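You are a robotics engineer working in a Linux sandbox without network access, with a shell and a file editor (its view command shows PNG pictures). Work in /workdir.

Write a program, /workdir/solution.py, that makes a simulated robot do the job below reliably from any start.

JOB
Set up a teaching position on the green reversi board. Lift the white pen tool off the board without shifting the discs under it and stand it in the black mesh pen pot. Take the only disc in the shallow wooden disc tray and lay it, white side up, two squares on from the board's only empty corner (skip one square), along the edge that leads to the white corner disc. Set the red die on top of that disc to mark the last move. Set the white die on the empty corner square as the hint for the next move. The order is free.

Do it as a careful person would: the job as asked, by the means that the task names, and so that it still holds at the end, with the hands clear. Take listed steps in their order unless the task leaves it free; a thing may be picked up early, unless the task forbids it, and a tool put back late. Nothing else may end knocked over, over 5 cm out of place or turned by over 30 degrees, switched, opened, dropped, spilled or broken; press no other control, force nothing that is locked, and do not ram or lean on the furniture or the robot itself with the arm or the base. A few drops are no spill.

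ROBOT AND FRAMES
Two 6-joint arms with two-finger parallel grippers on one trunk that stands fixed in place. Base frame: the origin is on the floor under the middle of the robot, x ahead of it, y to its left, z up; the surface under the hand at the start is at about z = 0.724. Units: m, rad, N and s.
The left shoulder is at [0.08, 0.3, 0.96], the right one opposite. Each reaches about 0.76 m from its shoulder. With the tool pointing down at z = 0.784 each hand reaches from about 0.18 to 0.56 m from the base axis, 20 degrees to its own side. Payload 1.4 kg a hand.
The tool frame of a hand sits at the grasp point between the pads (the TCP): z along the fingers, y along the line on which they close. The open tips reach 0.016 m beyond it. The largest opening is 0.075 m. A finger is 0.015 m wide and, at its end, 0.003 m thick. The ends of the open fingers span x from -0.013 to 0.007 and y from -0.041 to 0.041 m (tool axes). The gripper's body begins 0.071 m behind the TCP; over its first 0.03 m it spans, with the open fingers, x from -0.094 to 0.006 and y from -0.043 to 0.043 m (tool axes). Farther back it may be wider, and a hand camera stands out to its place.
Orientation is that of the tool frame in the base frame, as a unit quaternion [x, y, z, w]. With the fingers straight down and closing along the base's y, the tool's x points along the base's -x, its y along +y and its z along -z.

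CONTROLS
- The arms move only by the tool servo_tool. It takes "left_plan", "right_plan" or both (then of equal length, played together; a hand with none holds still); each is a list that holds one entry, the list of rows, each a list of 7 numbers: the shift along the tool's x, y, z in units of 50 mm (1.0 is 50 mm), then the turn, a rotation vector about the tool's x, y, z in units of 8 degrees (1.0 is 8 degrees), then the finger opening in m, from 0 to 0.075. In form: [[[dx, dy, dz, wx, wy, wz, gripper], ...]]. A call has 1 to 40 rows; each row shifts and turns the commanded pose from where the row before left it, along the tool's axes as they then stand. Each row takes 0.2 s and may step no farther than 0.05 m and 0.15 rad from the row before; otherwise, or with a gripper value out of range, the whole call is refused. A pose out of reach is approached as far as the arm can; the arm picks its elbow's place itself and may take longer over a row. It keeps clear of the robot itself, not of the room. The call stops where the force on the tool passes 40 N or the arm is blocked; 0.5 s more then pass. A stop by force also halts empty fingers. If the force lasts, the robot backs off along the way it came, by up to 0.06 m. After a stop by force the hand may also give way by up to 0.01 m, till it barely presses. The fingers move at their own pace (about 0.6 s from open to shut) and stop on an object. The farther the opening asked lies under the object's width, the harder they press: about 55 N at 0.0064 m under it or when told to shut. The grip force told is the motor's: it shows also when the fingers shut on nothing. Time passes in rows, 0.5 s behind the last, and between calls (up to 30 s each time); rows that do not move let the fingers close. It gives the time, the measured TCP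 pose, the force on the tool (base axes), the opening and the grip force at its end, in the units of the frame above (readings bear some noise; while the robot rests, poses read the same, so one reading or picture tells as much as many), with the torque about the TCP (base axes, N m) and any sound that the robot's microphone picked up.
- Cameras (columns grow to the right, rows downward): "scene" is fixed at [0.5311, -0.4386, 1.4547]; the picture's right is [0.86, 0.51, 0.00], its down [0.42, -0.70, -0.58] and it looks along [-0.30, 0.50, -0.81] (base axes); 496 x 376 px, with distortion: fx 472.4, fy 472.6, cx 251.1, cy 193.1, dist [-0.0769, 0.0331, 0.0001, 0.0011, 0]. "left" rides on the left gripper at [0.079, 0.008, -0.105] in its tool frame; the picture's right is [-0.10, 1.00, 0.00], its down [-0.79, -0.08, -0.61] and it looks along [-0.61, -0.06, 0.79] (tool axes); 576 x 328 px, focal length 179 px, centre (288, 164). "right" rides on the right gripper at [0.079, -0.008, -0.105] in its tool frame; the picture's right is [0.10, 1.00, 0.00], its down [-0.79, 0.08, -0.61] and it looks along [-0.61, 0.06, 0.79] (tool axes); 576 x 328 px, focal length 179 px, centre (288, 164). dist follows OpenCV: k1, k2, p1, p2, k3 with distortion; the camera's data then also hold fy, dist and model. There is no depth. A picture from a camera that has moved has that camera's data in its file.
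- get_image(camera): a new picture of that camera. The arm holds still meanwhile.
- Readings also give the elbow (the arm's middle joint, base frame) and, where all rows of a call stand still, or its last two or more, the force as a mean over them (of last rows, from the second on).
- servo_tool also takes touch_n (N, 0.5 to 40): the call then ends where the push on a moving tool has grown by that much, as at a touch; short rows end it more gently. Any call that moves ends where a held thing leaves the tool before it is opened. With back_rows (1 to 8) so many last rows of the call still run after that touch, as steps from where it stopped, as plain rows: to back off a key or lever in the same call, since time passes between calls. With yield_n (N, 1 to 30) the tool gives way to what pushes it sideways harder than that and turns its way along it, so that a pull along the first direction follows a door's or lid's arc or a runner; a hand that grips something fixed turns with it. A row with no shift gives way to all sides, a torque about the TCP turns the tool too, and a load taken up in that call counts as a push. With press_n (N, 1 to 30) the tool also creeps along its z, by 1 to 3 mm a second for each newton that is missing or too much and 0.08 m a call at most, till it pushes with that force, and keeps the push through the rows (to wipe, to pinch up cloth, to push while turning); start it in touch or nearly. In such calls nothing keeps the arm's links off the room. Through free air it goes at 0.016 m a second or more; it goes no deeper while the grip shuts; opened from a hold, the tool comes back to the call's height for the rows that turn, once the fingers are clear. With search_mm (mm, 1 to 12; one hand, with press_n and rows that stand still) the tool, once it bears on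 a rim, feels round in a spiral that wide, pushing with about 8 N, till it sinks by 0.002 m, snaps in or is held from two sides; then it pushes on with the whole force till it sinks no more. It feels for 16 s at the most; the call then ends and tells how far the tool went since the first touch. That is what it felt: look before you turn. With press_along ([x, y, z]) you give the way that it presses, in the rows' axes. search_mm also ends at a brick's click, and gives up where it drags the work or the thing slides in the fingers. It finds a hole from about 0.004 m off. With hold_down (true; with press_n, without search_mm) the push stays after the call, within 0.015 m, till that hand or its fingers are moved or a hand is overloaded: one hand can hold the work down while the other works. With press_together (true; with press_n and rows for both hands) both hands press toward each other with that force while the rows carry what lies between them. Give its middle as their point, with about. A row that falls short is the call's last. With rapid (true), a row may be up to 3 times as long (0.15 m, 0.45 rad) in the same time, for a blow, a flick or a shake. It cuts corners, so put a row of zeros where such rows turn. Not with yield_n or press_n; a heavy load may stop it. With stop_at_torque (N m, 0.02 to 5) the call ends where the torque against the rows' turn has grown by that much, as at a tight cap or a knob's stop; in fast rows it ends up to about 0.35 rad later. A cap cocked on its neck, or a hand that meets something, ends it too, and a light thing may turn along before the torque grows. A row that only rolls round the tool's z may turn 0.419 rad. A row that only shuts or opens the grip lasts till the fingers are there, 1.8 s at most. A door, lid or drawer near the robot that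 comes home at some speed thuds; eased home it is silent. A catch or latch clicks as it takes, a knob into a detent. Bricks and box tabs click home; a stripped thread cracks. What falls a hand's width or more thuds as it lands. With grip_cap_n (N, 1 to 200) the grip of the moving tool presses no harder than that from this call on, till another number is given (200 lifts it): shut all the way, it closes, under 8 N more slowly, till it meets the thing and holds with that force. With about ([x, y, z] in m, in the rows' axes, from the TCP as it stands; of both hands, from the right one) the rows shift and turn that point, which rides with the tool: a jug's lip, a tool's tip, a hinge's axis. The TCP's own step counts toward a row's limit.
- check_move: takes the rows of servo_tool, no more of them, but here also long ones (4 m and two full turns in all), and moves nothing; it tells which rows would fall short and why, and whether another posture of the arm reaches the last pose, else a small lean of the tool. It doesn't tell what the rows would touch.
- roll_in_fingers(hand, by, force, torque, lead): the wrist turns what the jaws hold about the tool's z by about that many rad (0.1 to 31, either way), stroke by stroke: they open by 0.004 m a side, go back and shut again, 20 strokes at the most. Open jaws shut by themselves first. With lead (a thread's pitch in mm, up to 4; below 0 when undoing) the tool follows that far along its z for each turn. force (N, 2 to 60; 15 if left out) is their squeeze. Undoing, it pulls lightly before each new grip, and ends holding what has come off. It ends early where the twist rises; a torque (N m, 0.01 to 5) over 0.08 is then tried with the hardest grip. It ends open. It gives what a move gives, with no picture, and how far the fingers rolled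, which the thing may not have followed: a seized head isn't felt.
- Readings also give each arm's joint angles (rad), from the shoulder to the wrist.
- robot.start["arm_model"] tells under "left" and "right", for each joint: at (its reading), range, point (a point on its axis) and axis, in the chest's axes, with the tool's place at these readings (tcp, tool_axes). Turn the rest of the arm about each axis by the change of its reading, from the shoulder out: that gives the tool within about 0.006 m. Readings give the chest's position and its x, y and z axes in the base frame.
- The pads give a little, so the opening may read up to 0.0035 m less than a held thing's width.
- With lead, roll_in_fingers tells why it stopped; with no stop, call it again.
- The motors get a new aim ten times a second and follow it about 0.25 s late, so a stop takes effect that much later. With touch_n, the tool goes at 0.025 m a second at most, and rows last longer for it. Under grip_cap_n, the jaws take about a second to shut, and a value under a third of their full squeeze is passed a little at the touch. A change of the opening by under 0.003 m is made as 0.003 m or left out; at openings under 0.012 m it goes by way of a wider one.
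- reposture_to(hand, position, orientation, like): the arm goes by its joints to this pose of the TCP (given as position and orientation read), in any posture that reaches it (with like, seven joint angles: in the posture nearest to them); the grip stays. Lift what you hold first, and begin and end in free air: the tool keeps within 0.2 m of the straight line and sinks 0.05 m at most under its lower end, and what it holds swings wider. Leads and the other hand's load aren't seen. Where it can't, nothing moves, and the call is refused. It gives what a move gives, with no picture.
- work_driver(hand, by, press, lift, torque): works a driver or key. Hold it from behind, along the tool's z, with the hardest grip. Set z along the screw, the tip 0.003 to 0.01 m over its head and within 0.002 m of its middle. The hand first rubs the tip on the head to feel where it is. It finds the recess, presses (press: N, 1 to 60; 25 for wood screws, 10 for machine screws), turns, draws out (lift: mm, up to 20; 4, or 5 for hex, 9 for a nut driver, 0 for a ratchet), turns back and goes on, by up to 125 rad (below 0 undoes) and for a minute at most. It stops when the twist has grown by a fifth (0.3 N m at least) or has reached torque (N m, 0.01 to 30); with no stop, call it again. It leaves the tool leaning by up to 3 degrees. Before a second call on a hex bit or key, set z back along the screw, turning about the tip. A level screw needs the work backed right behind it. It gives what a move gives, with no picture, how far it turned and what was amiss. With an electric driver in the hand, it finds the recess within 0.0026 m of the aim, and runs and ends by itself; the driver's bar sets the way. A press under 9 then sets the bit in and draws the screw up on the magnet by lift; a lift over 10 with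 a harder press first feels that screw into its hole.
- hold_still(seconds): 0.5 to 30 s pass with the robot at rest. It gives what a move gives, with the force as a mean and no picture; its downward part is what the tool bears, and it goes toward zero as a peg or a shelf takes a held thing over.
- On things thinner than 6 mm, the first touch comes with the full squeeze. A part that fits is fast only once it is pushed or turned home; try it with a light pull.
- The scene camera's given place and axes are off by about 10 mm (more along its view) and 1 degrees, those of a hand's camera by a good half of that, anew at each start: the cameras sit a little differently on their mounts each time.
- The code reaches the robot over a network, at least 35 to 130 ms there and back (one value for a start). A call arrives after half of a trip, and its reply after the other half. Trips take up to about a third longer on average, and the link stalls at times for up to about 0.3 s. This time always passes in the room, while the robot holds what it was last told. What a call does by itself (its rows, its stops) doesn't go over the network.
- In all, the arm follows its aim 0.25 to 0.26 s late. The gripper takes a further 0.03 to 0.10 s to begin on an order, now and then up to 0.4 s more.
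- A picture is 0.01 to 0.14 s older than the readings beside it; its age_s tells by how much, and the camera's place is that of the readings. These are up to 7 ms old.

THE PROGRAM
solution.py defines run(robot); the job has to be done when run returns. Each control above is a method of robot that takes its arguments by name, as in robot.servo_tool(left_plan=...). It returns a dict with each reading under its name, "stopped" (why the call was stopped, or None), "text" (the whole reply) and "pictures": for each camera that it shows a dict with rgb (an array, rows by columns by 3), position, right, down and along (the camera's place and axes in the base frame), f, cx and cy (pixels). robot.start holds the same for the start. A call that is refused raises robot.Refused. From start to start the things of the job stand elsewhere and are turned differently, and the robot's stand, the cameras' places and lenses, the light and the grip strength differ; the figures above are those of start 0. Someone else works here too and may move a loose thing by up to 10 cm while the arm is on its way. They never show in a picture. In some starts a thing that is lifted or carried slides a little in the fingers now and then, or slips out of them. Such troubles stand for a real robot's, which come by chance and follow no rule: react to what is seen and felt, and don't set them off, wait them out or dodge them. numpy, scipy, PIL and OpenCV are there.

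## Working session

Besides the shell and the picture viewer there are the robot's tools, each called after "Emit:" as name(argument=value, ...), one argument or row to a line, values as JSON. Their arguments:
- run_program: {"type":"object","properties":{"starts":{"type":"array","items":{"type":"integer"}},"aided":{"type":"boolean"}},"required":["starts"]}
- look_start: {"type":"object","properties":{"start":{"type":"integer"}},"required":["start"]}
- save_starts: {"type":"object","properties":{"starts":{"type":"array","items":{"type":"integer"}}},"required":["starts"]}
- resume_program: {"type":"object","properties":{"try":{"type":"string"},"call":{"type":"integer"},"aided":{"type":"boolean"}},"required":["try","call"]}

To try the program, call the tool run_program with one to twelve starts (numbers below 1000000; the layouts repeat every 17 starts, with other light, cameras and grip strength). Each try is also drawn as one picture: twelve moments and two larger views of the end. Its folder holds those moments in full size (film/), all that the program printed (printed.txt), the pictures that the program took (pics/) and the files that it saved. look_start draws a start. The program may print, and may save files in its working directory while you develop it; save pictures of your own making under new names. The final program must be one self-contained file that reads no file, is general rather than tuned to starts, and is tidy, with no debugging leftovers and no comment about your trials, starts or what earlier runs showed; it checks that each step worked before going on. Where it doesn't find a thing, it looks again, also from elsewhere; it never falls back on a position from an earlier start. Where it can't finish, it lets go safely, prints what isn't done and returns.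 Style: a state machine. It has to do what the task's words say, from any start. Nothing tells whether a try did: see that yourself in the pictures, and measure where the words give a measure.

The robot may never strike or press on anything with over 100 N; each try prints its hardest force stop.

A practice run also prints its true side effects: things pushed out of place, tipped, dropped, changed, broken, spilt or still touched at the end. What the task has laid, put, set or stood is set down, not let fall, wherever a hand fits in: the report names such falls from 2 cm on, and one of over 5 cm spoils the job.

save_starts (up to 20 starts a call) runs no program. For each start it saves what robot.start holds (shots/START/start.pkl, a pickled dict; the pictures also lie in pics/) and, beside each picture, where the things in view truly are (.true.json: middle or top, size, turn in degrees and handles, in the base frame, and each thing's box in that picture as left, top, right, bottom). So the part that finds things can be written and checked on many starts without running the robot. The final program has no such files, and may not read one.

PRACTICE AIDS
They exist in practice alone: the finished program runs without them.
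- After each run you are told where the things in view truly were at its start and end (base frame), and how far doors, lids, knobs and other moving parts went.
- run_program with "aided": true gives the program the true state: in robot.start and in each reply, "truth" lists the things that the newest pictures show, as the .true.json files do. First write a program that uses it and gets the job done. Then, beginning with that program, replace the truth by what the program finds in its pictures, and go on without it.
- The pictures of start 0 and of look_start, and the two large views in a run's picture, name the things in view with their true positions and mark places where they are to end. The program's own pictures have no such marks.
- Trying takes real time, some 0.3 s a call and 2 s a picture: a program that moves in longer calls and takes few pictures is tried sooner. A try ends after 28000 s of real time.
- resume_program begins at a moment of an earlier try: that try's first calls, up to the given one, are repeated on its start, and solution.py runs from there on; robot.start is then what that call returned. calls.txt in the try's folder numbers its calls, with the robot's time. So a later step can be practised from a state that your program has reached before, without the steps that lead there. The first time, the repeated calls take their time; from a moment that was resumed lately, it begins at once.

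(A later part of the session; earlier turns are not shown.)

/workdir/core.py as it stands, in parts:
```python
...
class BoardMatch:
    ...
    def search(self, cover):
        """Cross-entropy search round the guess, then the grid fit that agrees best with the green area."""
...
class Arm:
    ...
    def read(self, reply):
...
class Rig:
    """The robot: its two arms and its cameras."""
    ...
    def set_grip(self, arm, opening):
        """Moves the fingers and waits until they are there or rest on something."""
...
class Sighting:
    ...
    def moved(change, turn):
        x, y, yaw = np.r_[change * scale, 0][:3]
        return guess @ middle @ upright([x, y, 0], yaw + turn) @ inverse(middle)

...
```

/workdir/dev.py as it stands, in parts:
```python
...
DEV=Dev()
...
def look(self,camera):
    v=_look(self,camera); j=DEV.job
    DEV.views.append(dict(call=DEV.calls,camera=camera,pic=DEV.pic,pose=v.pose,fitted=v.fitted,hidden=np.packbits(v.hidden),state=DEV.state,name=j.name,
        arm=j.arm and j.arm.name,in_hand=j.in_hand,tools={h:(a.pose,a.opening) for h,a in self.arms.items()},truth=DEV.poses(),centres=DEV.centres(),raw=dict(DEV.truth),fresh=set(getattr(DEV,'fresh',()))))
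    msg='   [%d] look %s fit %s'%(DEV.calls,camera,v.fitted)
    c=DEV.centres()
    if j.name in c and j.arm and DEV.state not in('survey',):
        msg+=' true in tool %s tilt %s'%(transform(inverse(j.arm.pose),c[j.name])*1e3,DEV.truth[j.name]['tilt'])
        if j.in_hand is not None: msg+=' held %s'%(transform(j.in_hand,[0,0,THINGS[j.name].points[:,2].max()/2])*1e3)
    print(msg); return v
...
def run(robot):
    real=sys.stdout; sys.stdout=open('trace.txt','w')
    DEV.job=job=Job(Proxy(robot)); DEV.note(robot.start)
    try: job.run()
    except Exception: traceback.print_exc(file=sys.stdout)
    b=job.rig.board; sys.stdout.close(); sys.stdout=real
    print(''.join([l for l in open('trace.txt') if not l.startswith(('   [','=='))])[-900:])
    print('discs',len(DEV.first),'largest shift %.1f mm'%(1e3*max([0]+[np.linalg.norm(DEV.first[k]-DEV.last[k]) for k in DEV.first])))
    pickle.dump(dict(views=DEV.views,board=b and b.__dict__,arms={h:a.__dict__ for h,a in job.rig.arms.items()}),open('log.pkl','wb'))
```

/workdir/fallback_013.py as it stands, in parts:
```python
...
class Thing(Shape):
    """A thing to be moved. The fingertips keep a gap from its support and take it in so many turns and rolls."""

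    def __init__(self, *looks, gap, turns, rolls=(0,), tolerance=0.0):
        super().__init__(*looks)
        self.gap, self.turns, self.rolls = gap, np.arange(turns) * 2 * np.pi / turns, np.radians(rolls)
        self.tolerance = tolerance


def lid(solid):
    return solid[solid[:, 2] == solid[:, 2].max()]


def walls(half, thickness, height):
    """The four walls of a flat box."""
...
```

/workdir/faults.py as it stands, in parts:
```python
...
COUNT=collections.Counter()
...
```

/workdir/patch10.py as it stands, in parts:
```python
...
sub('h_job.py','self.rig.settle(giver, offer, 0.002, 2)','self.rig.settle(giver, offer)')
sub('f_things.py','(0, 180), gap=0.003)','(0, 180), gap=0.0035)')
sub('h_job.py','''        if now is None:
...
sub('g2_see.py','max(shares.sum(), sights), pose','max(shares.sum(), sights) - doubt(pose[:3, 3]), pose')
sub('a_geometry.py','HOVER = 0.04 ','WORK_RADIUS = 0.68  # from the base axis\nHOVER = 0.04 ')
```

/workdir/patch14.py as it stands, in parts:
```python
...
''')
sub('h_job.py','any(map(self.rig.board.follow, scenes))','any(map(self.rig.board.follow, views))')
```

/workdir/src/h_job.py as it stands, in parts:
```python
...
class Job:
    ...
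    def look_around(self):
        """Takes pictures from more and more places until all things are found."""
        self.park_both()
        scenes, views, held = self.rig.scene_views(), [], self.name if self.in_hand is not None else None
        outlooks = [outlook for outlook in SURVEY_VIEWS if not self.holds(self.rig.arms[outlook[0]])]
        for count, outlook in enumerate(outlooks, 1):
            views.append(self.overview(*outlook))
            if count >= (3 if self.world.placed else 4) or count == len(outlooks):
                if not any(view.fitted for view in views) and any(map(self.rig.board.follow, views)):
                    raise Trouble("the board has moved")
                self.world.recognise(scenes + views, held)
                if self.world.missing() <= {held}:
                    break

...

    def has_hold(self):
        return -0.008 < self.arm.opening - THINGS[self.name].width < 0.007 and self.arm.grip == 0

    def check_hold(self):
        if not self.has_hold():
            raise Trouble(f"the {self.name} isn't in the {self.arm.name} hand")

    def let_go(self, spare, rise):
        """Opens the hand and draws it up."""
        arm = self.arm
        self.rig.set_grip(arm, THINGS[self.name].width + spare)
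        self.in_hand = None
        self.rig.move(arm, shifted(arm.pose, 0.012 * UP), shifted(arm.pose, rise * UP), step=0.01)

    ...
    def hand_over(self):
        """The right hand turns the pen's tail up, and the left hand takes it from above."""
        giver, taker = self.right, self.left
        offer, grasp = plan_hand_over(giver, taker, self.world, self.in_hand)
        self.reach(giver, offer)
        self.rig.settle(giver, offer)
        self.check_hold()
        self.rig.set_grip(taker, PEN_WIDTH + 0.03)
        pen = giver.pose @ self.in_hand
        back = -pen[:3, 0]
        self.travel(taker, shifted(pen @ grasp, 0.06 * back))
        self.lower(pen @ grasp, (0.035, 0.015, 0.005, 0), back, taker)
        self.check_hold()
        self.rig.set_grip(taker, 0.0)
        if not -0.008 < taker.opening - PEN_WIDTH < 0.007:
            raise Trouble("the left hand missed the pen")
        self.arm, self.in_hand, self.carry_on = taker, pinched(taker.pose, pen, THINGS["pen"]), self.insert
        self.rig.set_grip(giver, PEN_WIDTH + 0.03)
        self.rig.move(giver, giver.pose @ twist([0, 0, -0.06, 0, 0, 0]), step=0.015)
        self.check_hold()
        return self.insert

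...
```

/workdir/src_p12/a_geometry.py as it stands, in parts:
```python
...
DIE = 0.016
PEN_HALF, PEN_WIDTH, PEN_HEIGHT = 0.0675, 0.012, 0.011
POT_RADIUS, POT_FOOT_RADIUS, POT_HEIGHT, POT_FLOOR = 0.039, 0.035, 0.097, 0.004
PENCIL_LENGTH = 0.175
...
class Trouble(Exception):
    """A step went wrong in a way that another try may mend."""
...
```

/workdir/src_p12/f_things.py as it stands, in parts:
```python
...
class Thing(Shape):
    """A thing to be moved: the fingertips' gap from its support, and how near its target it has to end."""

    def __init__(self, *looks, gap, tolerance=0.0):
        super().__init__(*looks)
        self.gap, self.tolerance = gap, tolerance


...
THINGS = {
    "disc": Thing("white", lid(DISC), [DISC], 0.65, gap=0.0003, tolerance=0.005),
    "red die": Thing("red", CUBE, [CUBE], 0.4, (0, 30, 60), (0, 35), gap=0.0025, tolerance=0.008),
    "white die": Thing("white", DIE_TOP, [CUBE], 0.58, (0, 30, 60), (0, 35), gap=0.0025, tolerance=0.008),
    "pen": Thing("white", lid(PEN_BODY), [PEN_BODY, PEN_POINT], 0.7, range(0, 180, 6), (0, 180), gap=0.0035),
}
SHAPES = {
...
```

View /workdir/v/m.png

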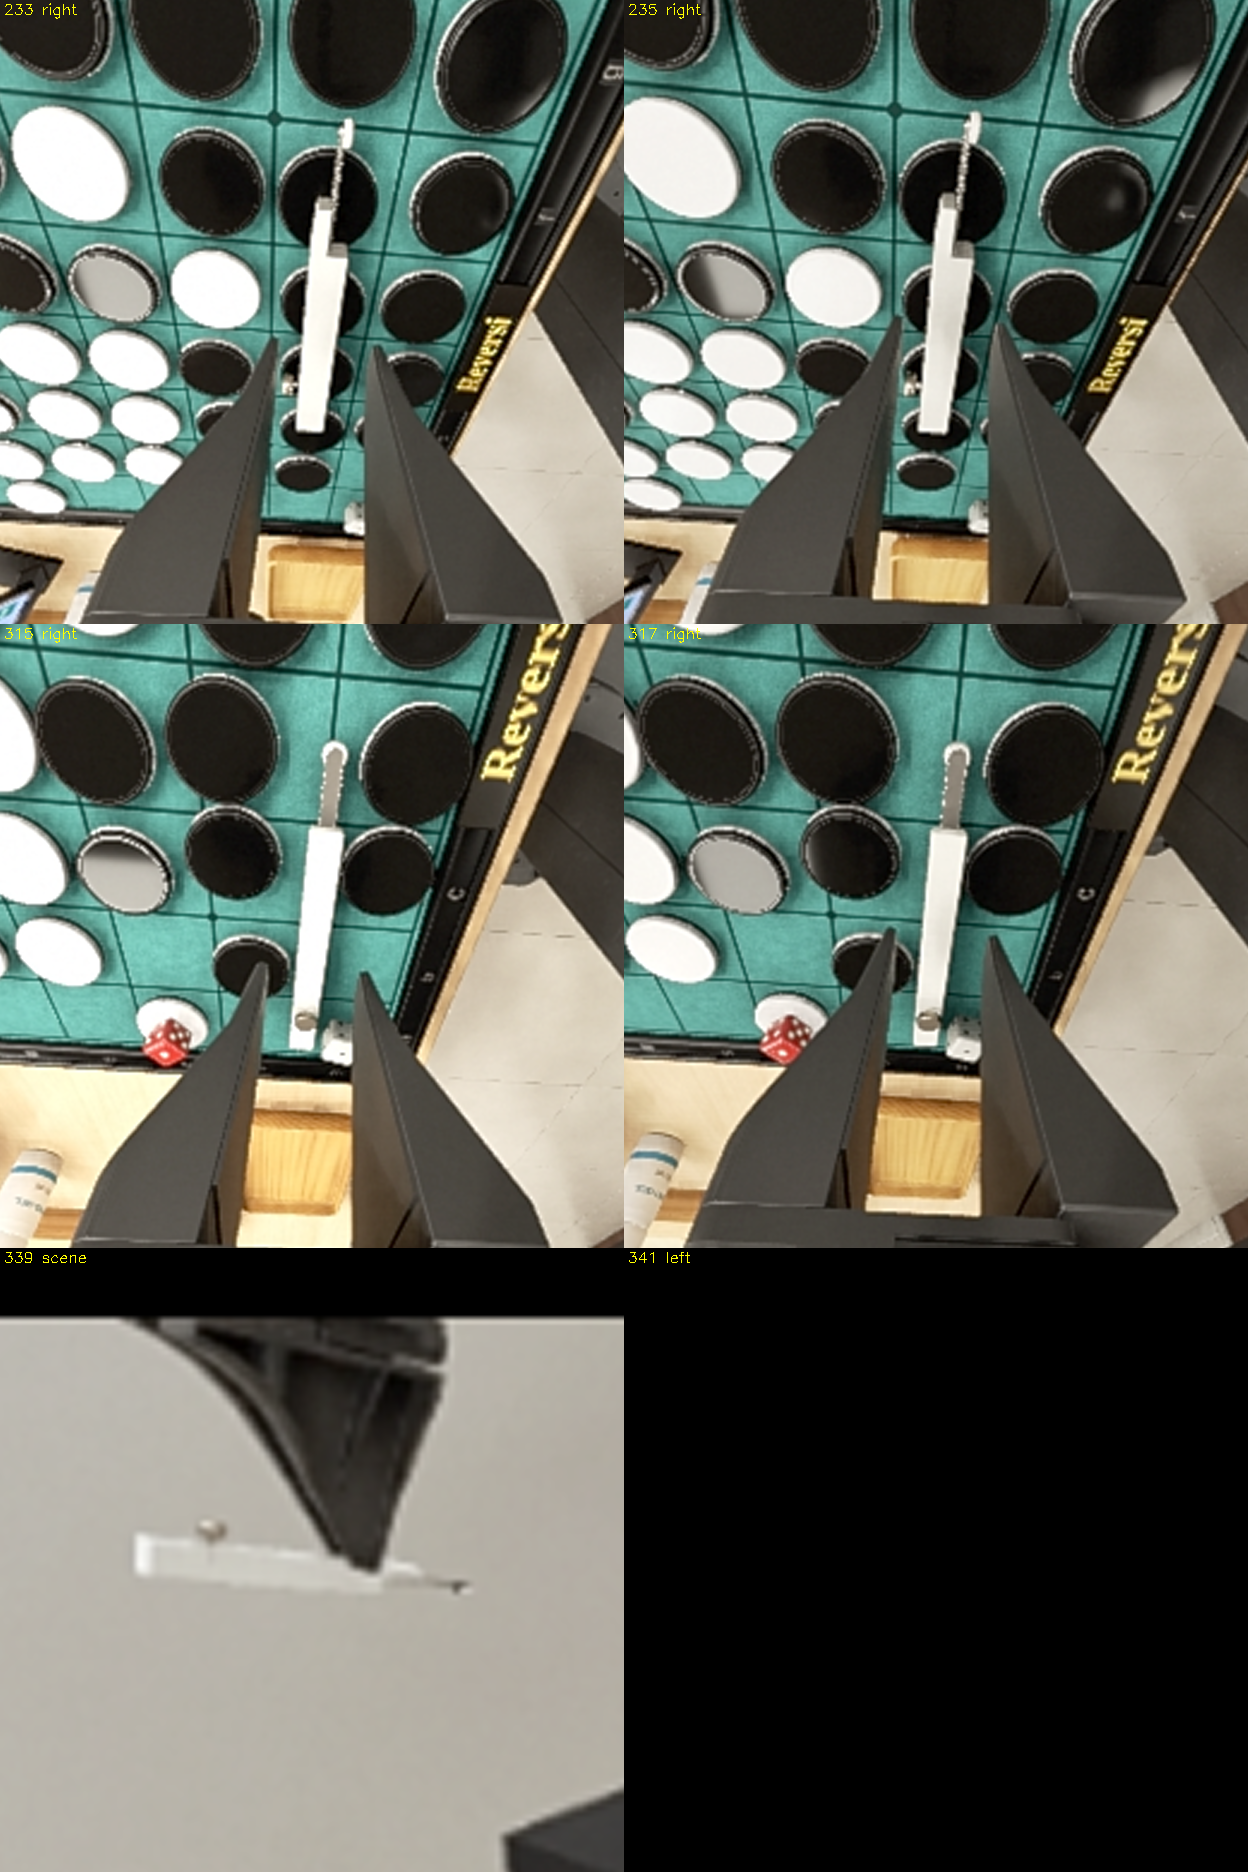

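```bash
cd /workdir; awk '/board shifted \(empty/{f=1} /board shifted \(carry/{f=0} f' runs/031_start2013/trace.txt | grep -v " rows to" | cut -c1-200 | head -48; echo; for f in runs/0[23]*/printed.txt; do s=$(grep -o "largest shift [0-9.]*" $f | cut -d' ' -f3); n=$(grep -c "left the tool" $f); [ -n "$s" ] && { [ "$n" != 0 ] || (( $(echo "$s > 2" | bc -l 2>/dev/null || python3 -c "print(int($s>2))") )); } && echo "$(dirname $f | cut -c6-) shift $s slips $(grep -B2 'Trouble.*left the tool' $(dirname $f)/trace.txt | grep '^==' | cut -d' ' -f2,3 | tr '\n' ';') $(grep -o 'row [0-9]* ([a-z]*' $f | tr '\n' ' ')"; done
```

```text
board shifted (empty hands)
== survey disc cpu 12 call 63
   [65] look scene fit True
   [67] look left fit True
   [69] look left fit False
   [71] look left fit False
   [74] look right fit False
   [74] recognise 5 tray e[-0.9  8.4  0. ] pot e[1.4 8.5 0. ] bottle [615.5 120.6 728.6] red die e[-2.   8.5  0. ] pen e[-10.1   9.1   0.3] disc e[-2.7  6.5  0. ] white die e[-1.2  6.7  0. ] end 0.00 
== approach disc cpu 15 call 74
   [77] look right fit False true in tool [21.6 -5.3 50.7] tilt 0
   [77] fit disc q 0.99 moved [1.7 2.4 0. ]
   [79] look right fit False true in tool [17.3 -2.5 37.7] tilt 0
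   [79] fit disc q 0.99 moved [-0.5 -0.3  0. ]
== pick disc cpu 16 call 79
== place disc cpu 16 call 86
   [88] look right fit False true in tool [10.2 -5.  12.2] tilt 0 held [ 1.7  0.  15.8]
   [90] look right fit False true in tool [10.5 -5.8 12.7] tilt 0 held [ 1.7  0.  15.8]
Trouble: the board isn't where it was.
== recover disc cpu 17 call 90
   [92] look scene fit True true in tool [-7.8 -9.  19.3] tilt 0 held [ 1.7  0.  15.8]
   [94] look left fit True true in tool [-9.  -9.7 19.7] tilt 1 held [ 1.7  0.  15.8]
   [96] look left fit False true in tool [-8.8 -9.8 19.8] tilt 1 held [ 1.7  0.  15.8]
   [98] look left fit True true in tool [-8.7 -9.7 20. ] tilt 1 held [ 1.7  0.  15.8]
   [100] look left fit False true in tool [-8.2 -9.5 20.4] tilt 1 held [ 1.7  0.  15.8]
   [100] recognise 5 tray e[0.2 6.9 0. ] pot e[1.4 5.3 0. ] bottle [614.1 119.1 728.6] red die e[-1.3  6.   0. ] pen e[-9.4  8.1  0.3] disc ? white die e[-0.1  4.6  0. ] end 0.00 off []
== place disc cpu 19 call 100
   [103] look right fit False true in tool [ 9.5 -5.  12.9] tilt 1 held [ 1.7  0.  15.8]
   [105] look right fit False true in tool [ 9.9 -5.  12.9] tilt 0 held [ 1.7  0.  15.8]
   [107] look right fit False true in tool [ 8.9 -4.2 13. ] tilt 0 held [ 1.7  0.  15.8]
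   [107] fit disc q 0.98 moved [-2.9  0.4  0. ]
== survey disc cpu 19 call 111
   [113] look scene fit True
   [115] look left fit True
   [117] look left fit False
   [119] look left fit True
   [122] look right fit False
   [122] recognise 5 tray e[-0.6  6.8  0. ] pot e[2.3 6.3 0. ] bottle [615.7 118.8 728.6] red die e[-1.8  7.3  0. ] pen e[-9.6  7.8  0.3] disc e[-2.5  4.6 -0. ] white die e[-0.5  4.7  0. ] end 0.00 of
== approach red die cpu 23 call 122
   [125] look right fit False true in tool [22.1 -2.  46.5] tilt 0
   [125] fit red die q 0.94 moved [-0.7  4.2  1.4]
   [127] look right fit False true in tool [17.7 -0.8 31.9] tilt 0
   [127] fit red die q 0.92 moved [ 0.6 -0.8  0.3]
== pick red die cpu 26 call 127
== place red die cpu 26 call 135
   [137] look right fit False true in tool [ 0.7 -8.3 11.1] tilt 0 held [-1.4  0.  12.8]
   [139] look right fit False true in tool [ 0.4 -8.  12.2] tilt 1 held [-1.4  0.  12.8]
Trouble: the board isn't where it was.
== recover red die cpu 26 call 139

026_start1027 shift 0.0 slips place disc; row 8 (right row 10 (right 
026_start1033 shift 3.0 slips  
027_start1051 shift 0.0 slips  row 8 (right 
028_start1052 shift 1.0 slips  row 8 (right 
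028_start1054 shift 14.1 slips hand_over pen; row 7 (right row 5 (right 
030_start2006 shift 4.2 slips place white; row 16 (left row 1 (right 
031_start2006 shift 11.2 slips hand_over pen; row 10 (right 
031_start2014 shift 15.3 slips hand_over pen;hand_over pen; row 8 (right row 9 (right 
```

```bash
cd /workdir; cat > an84.py <<'EOF'
import glob,re,collections
C=collections.Counter(); frac=collections.Counter()
for f in sorted(glob.glob('runs/0*/trace.txt')):
    state=''; fits=[]
    for l in open(f):
        if l.startswith('=='):
            state=' '.join(l.split()[1:-4]); C['n '+state]+=1; fits=[]
        if 'left the tool' in l and l.startswith('Trouble'): print(f[5:-10],state,l[9:42])
        m=re.search(r'look (left|right) fit (\w+)',l)
        if m: fits.append(m.group(2)=='True')
        if 'recognise' in l and '023'<=f[5:8]<'030': frac[sum(fits),len(fits)]+=1
print({k:v for k,v in C.items() if k.split()[1] in('pick','insert')}); print(sorted(frac.items()))
EOF
python3 an84.py
```

```text
011_start100  the right arm stopped (stopped in
011_start115  the right arm stopped (stopped in
012_start0 hand_over pen the right arm stopped (stopped in
016_start127 hand_over pen the right arm stopped (stopped in
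023_start139 pick pen the right arm stopped (stopped in
023_start145 pick pen the right arm stopped (stopped in
026_start1027 pick pen stopped in row 8 (right hand): th
026_start1027 place disc stopped in row 10 (right hand): t
027_start1051 pick pen stopped in row 8 (right hand): th
028_start1052 pick pen stopped in row 8 (right hand): th
028_start1054 hand_over pen stopped in row 7 (right hand): th
028_start1054 pick pen stopped in row 5 (right hand): th
030_start2006 place white die stopped in row 16 (left hand): th
030_start2006 pick white die stopped in row 1 (right hand): th
031_start2006 hand_over pen stopped in row 10 (right hand): t
031_start2014 hand_over pen stopped in row 8 (right hand): th
031_start2014 hand_over pen stopped in row 9 (right hand): thTraceback (most recent call last):
  File "/workdir/an84.py", line 12, in <module>
    print({k:v for k,v in C.items() if k.split()[1] in('pick','insert')}); print(sorted(frac.items()))
                                       ~~~~~~~~~^^^
IndexError: list index out of range
```

```bash
cd /workdir; cat > an85.py <<'EOF'
import glob,re,collections,numpy as np
np.set_printoptions(precision=1,suppress=True,linewidth=200)
num=lambda s:[float(x) for x in re.findall(r'-?\d+\.?\d*',s)]
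R=[]; frac=collections.Counter(); N=collections.Counter()
for f in sorted(glob.glob('runs/0[23]*/trace.txt')):
    L=open(f).read().split('\n'); fits=[]
    for i,l in enumerate(L):
        if l.startswith('=='): fits=[]
        m=re.search(r'look (left|right) fit (\w+)',l)
        if m: fits.append(m.group(2)=='True')
        if 'recognise' in l and '023'<=f[5:8]<'030': frac[sum(fits),len(fits)]+=1
        if l.startswith('== pick'): N[l.split()[2]]+=1
        if l.startswith('== pick pen'):
            look=[x for x in L[max(0,i-4):i] if 'true in tool' in x]
            prev=[x for x in L[max(0,i-5):i] if 'rows to' in x]
            if not look or not prev: continue
            t=num(look[-1].split('true in tool')[1].split('tilt')[0]); z0=num(prev[-1].split('rows to')[1])[2]
            j=i+1; mv=[]
            while j<len(L) and not L[j].startswith('=='):
                if 'rows to' in L[j]: mv.append(num(L[j].split('rows to')[1]))
                j+=1
            low=[m for m in mv if m[-1]>20]; held=[m for m in mv if m[-1]<20]
            if not low: continue
            slip=any('left the tool' in x for x in L[i:j+3] if x.startswith('Trouble'))
            R.append((slip,f[5:-10],t[0],t[1],t[2]-(z0-low[-1][2]),held[0][-1] if held else np.nan,low[-1][8]))
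A=np.array([r[2:] for r in R if not r[0]])
print(N,len(R)); print('held: x y depth open Fz percentiles'); print(np.nanpercentile(A,[2,25,50,75,98],0))
for r in R:
    if r[0]: print(r[1],np.array(r[2:]))
print(sorted(frac.items()))
EOF
python3 an85.py; grep -A12 "== pick pen" runs/027_start1051/trace.txt | head -14 | cut -c1-170; grep -A14 "== pick pen" runs/028_start1054/trace.txt | head -50 | cut -c1-170
```

```text
Counter({'red': 95, 'pen': 93, 'white': 88, 'disc': 85}) 93
held: x y depth open Fz percentiles
[[-14.1  -6.4  13.7  10.1  -1.7]
 [ -9.8  -3.8  14.7  11.9   0.8]
 [ -8.8  -2.7  15.3  11.9   1.1]
 [ -7.8  -1.4  15.8  12.    1.8]
 [ -2.4   0.8  19.7  12.    2.4]]
023_start139 [-7.2 -4.7 13.9  nan  1.5]
023_start145 [-8.8 -3.7 14.3  nan  1.1]
026_start1027 [-9.2 -0.4 14.2  nan  2.2]
027_start1051 [-9.1 -3.7 14.7  nan  2.1]
028_start1052 [-8.4 -3.7 15.7  nan  1.3]
028_start1054 [-8.1 -2.7 15.  12.   1.4]
028_start1054 [-10.2  -2.6  15.2   nan   1.9]
031_start2006 [-9.7 -1.4 15.6 11.9  1.4]
031_start2014 [-8.2 -3.2 14.2 11.9 -1.8]
031_start2014 [-13.4   2.3  16.4  10.4   1.2]
[((2, 3), 109), ((3, 3), 204), ((3, 4), 34), ((4, 4), 99), ((4, 5), 3), ((5, 5), 1), ((5, 6), 1), ((5, 7), 1), ((6, 8), 1)]
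== pick pen cpu 20 call 143
   [144] t260 right 2 rows to [ 433.8 -217.2  789.8] err [0.7 0.7 0.1] F [0.5 0.6 2.4] open 27.5
   [145] t261 right 1 rows to [ 431.8 -217.8  783.1] err [-1.4  0.1  0.2] F [-1.  -0.2  1.4] open 27.5
   [146] t262 right 1 rows to [ 433.4 -217.6  778.6] err [ 0.4  0.2 -0.1] F [0.8 0.6 2.1] open 27.5
   [149] text ['stopped in row 8 (right hand): the held thing left the tool; the commanded pose is now the measured one']
Trouble: stopped in row 8 (right hand): the held thing left the tool; the commanded pose is now the measured one.
== recover pen cpu 20 call 149
   [151] t270 right 5 rows to [ 430.5 -218.2  860. ] err [-2.6 -0.3 -7.1] F [-0.3  0.3 -1.8] open 31.9
== survey pen cpu 20 call 151
   [152] t274 right 15 rows to [ 261.1 -385.7  991.5] err [-1.6 -0.3  2.9] F [ 0.8  0.  -1.9] open 31.9
   [153] look scene fit True
   [154] t277 left 7 rows to [388.1 317.8 968.8] err [-2.5 -1.1  0.1] F [-4.1  0.4 -0.9] open 28.4
   [155] look left fit True
--
== pick pen cpu 29 call 258
   [259] t470 right 2 rows to [ 352.9 -157.4  781.3] err [-0.9 -1.8 -1.9] F [-1.7 -0.9  2.2] open 27.8
   [260] t471 right 1 rows to [ 352.1 -156.2  775.5] err [-1.8 -0.7 -0.5] F [-1.5 -1.4  0.7] open 27.8
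   [261] t472 right 1 rows to [ 357.2 -154.4  773.8] err [3.1 1.7 1.3] F [-0.7 -0.6  2.2] open 27.8
   [262] t473 right 1 rows to [ 352.8 -155.4  772. ] err [-1.  -0.2 -0.2] F [ 0.  -0.8  2. ] open 27.8
   [265] t478 right 6 rows to [ 354.9 -154.1  812.5] err [1.8 0.6 0.6] F [-1.4  0.4 -1.5] open 12.0
== hand_over pen cpu 29 call 265
   [266] t484 right 22 rows to [341.6  49.1 850.5] err [-0.3 -0.4 -1.5] F [-0.8  0.1 -1.8] open 12.0
   [267] t485 right 1 rows to [341.2  51.  853.4] err [1.2 1.  1.5] F [ 0.6  0.2 -0.9] open 12.0
   [268] t487 right 1 rows to [338.7  49.9 851.9] err [-1.2 -0.2 -0.1] F [1.3 0.3 0.1] open 12.0
   [270] t491 left 11 rows to [355.7 106.9 971.1] err [-0.2 -0.1 -0.6] F [1.1 0.6 0.9] open 42.5
   [271] t493 left 3 rows to [351.8  97.3 949.3] err [-0.2 -0.   1.1] F [0.1 1.2 1.6] open 42.5
   [272] t494 left 3 rows to [350.2  91.9 929.5] err [0.5 0.6 0.4] F [0.8 0.7 1.2] open 42.5
   [273] t496 left 2 rows to [347.7  87.4 919.3] err [-0.7 -0.7 -0.4] F [ 1.8 -0.1  2.7] open 42.5
   [274] t497 left 1 rows to [347.9  86.4 914.9] err [-0.1 -0.4 -0. ] F [0.6 0.3 3.2] open 42.5
--
== pick pen cpu 37 call 334
   [335] t628 right 2 rows to [ 354.1 -157.3  782.4] err [-0.  -0.9 -1. ] F [-0.1  0.2  1.9] open 27.9
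   [336] t630 right 1 rows to [ 351.8 -157.   774.7] err [-2.2 -0.8 -1.3] F [-1.5 -2.3  1.4] open 27.9
   [337] t631 right 1 rows to [ 355.9 -155.4  773.7] err [1.8 1.1 1.3] F [-0.1  0.2  2. ] open 27.9
   [338] t632 right 1 rows to [ 353.8 -156.2  771.9] err [-0.  -0.4 -0.6] F [0.8 0.7 1.4] open 27.9
   [341] t637 right 6 rows to [ 354.4 -155.2  812.4] err [1.1 0.3 0.7] F [-0.3  0.1 -2.3] open 12.0
== hand_over pen cpu 37 call 341
   [342] text ['stopped in row 7 (right hand): the held thing left the tool; the commanded pose is now the measured one']
Trouble: stopped in row 7 (right hand): the held thing left the tool; the commanded pose is now the measured one.
== recover pen cpu 38 call 342
   [344] t644 right 5 rows to [351.8 -78.9 878. ] err [-1.3 -0.9 -3.2] F [ 0.   0.3 -2.7] open 32.1
== survey pen cpu 38 call 344
   [345] t648 right 15 rows to [ 262.9 -384.9  982.5] err [-0.5 -0.2  0.6] F [ 1.4 -0.7 -2.1] open 32.1
   [346] t650 left 7 rows to [389.1 318.7 962. ] err [-1.6 -0.4 -0.4] F [-4.   0.4 -2.4] open 42.5
   [347] look left fit True
--
== pick pen cpu 40 call 357
   [358] t669 right 2 rows to [ 367.3 -111.2  784.7] err [ 1.1 -0.2  1.4] F [0.  0.5 1.6] open 28.1
   [359] t670 right 1 rows to [ 366.4 -113.2  776.3] err [-0.4 -0.6  0.1] F [-0.8  0.3  1.7] open 28.1
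   [360] t672 right 1 rows to [ 367.3 -113.3  771.9] err [ 0.1 -0.4 -0.3] F [-0.1  0.8  1.9] open 28.1
   [363] text ['stopped in row 5 (right hand): the held thing left the tool; the commanded pose is now the measured one']
Trouble: stopped in row 5 (right hand): the held thing left the tool; the commanded pose is now the measured one.
== recover pen cpu 40 call 363
   [365] t679 right 5 rows to [ 363.4 -115.3  843.4] err [-3.5 -2.  -5.8] F [-0.5 -0.6 -2.9] open 32.1
== survey pen cpu 40 call 365
   [366] t683 right 13 rows to [ 265.5 -384.1  984.1] err [2.2 1.3 2.1] F [-0.3 -0.5 -1.2] open 32.1
   [367] t685 left 7 rows to [390.9 320.4 961.6] err [ 0.   1.3 -0.5] F [-2.4  0.4 -0.8] open 42.5
   [368] look left fit True
   [369] t688 left 9 rows to [447.4 158.9 962.2] err [ 1.  -0.4 -0.1] F [-4.8  2.5 -2.2] open 42.5
   [370] look left fit True
   [371] t691 left 10 rows to [291.5 103.6 960.7] err [ 1.1 -2.3 -0.9] F [ 3.4 -1.9  1.7] open 42.5
--
== pick pen cpu 43 call 378
   [379] t705 right 2 rows to [ 379.8 -114.8  783.8] err [ 1.2 -1.2  0.6] F [-0.4  0.   1.5] open 28.1
```

```bash
cd /workdir; cat > patch15.py <<'EOF'
def sub(f,a,b):
    s=open('src/'+f).read(); assert s.count(a)==1,(f,a,s.count(a)); open('src/'+f,'w').write(s.replace(a,b))
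sub('a_geometry.py','''PEN_HALF, PEN_WIDTH, PEN_HEIGHT = 0.0675, 0.012, 0.011
''','''PEN_HALF, PEN_WIDTH, PEN_HEIGHT, PEN_SCREW = 0.0675, 0.012, 0.011, 0.008
''')
sub('f_things.py','''    """A thing to be moved: the fingertips' gap from its support, and how near its target it has to end."""

    def __init__(self, *looks, gap, tolerance=0.0):
        super().__init__(*looks)
        self.gap, self.tolerance = gap, tolerance
''','''    """A thing to be moved.

    The fingertips keep that gap from its support, it has to end within that tolerance of its
    target, and a part that stands out may widen the grip by that bulge.
    """

    def __init__(self, *looks, gap, tolerance=0.0, bulge=0.0):
        super().__init__(*looks)
        self.gap, self.tolerance, self.bulge = gap, tolerance, bulge

    def held_by(self, arm):
        return arm.grip == 0 and -0.008 < arm.opening - self.width < 0.007 + self.bulge
''')
sub('f_things.py','''range(0, 180, 6), (0, 180), gap=0.0035),
''','''range(0, 180, 6), (0, 180), gap=0.0035,
                 bulge=PEN_SCREW),
''')
sub('h_job.py','''    def has_hold(self):
        return -0.008 < self.arm.opening - THINGS[self.name].width < 0.007 and self.arm.grip == 0

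    def check_hold(self):
        if not self.has_hold():
            raise Trouble(f"the {self.name} isn't in the {self.arm.name} hand")
''','''    def check_hold(self, arm=None):
        arm = arm or self.arm
        if not THINGS[self.name].held_by(arm):
            raise Trouble(f"the {self.name} isn't in the {arm.name} hand")
''')
sub('h_job.py','''        if not -0.008 < taker.opening - PEN_WIDTH < 0.007:
            raise Trouble("the left hand missed the pen")
''','''        self.check_hold(taker)
''')
sub('h_job.py','not self.has_hold():','not THINGS[self.name].held_by(self.arm):')
sub('h_job.py','self.rig.set_grip(arm, THINGS[self.name].width + spare)','self.rig.set_grip(arm, max(arm.opening, THINGS[self.name].width) + spare)')
sub('h_job.py','''                if not any(view.fitted for view in views) and any(map(self.rig.board.follow, views)):
''','''                misfits = [view for view in views if not view.fitted]
                if 2 * len(misfits) >= len(views) and any(map(self.rig.board.follow, misfits)):
''')
EOF
python3 patch15.py; cat >> faults.py <<'EOF'
if 'droppen' in FAULT:
    RNG=np.random.default_rng(); _play=Rig.play
    def play(self,arm,rows,**o):
        if DEV.state=='hand_over' and arm.name=='right' and len(rows)>12 and arm.grip==0 and COUNT['dp']<1:
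            COUNT['dp']+=1; k=int(RNG.integers(2,12)); print('pen dropped in row',k)
            rows=[list(r) for r in rows[:k+2]]
            for r in rows[k:]: r[6]=0.04
            try: _play(self,arm,rows+[[0]*6+[0.04]]*2,grip_cap_n=200)
            finally: arm.command=arm.reading.copy()
            raise Trouble('injected drop')
        return _play(self,arm,rows,**o)
    Rig.play=play
EOF
python3 - <<'EOF'
s=open('/workdir/dev.py').read()
s=s.replace("""    pickle.dump(dict(views=DEV.views,""","""    print('shifts',{k:[round(float(x)*1e3) for x in (DEV.last[k]-DEV.first[k])] for k in DEV.first if np.linalg.norm(DEV.first[k]-DEV.last[k])>0.003})
    pickle.dump(dict(views=DEV.views,""")
s=s.replace("raw=dict(DEV.truth),","raw=dict(DEV.truth),all=getattr(DEV,'raw',None),Bt=DEV.Bt,")
open('/workdir/dev.py','w').write(s)
EOF
./build.sh dev droppen && echo ok
```

```text
ok
```

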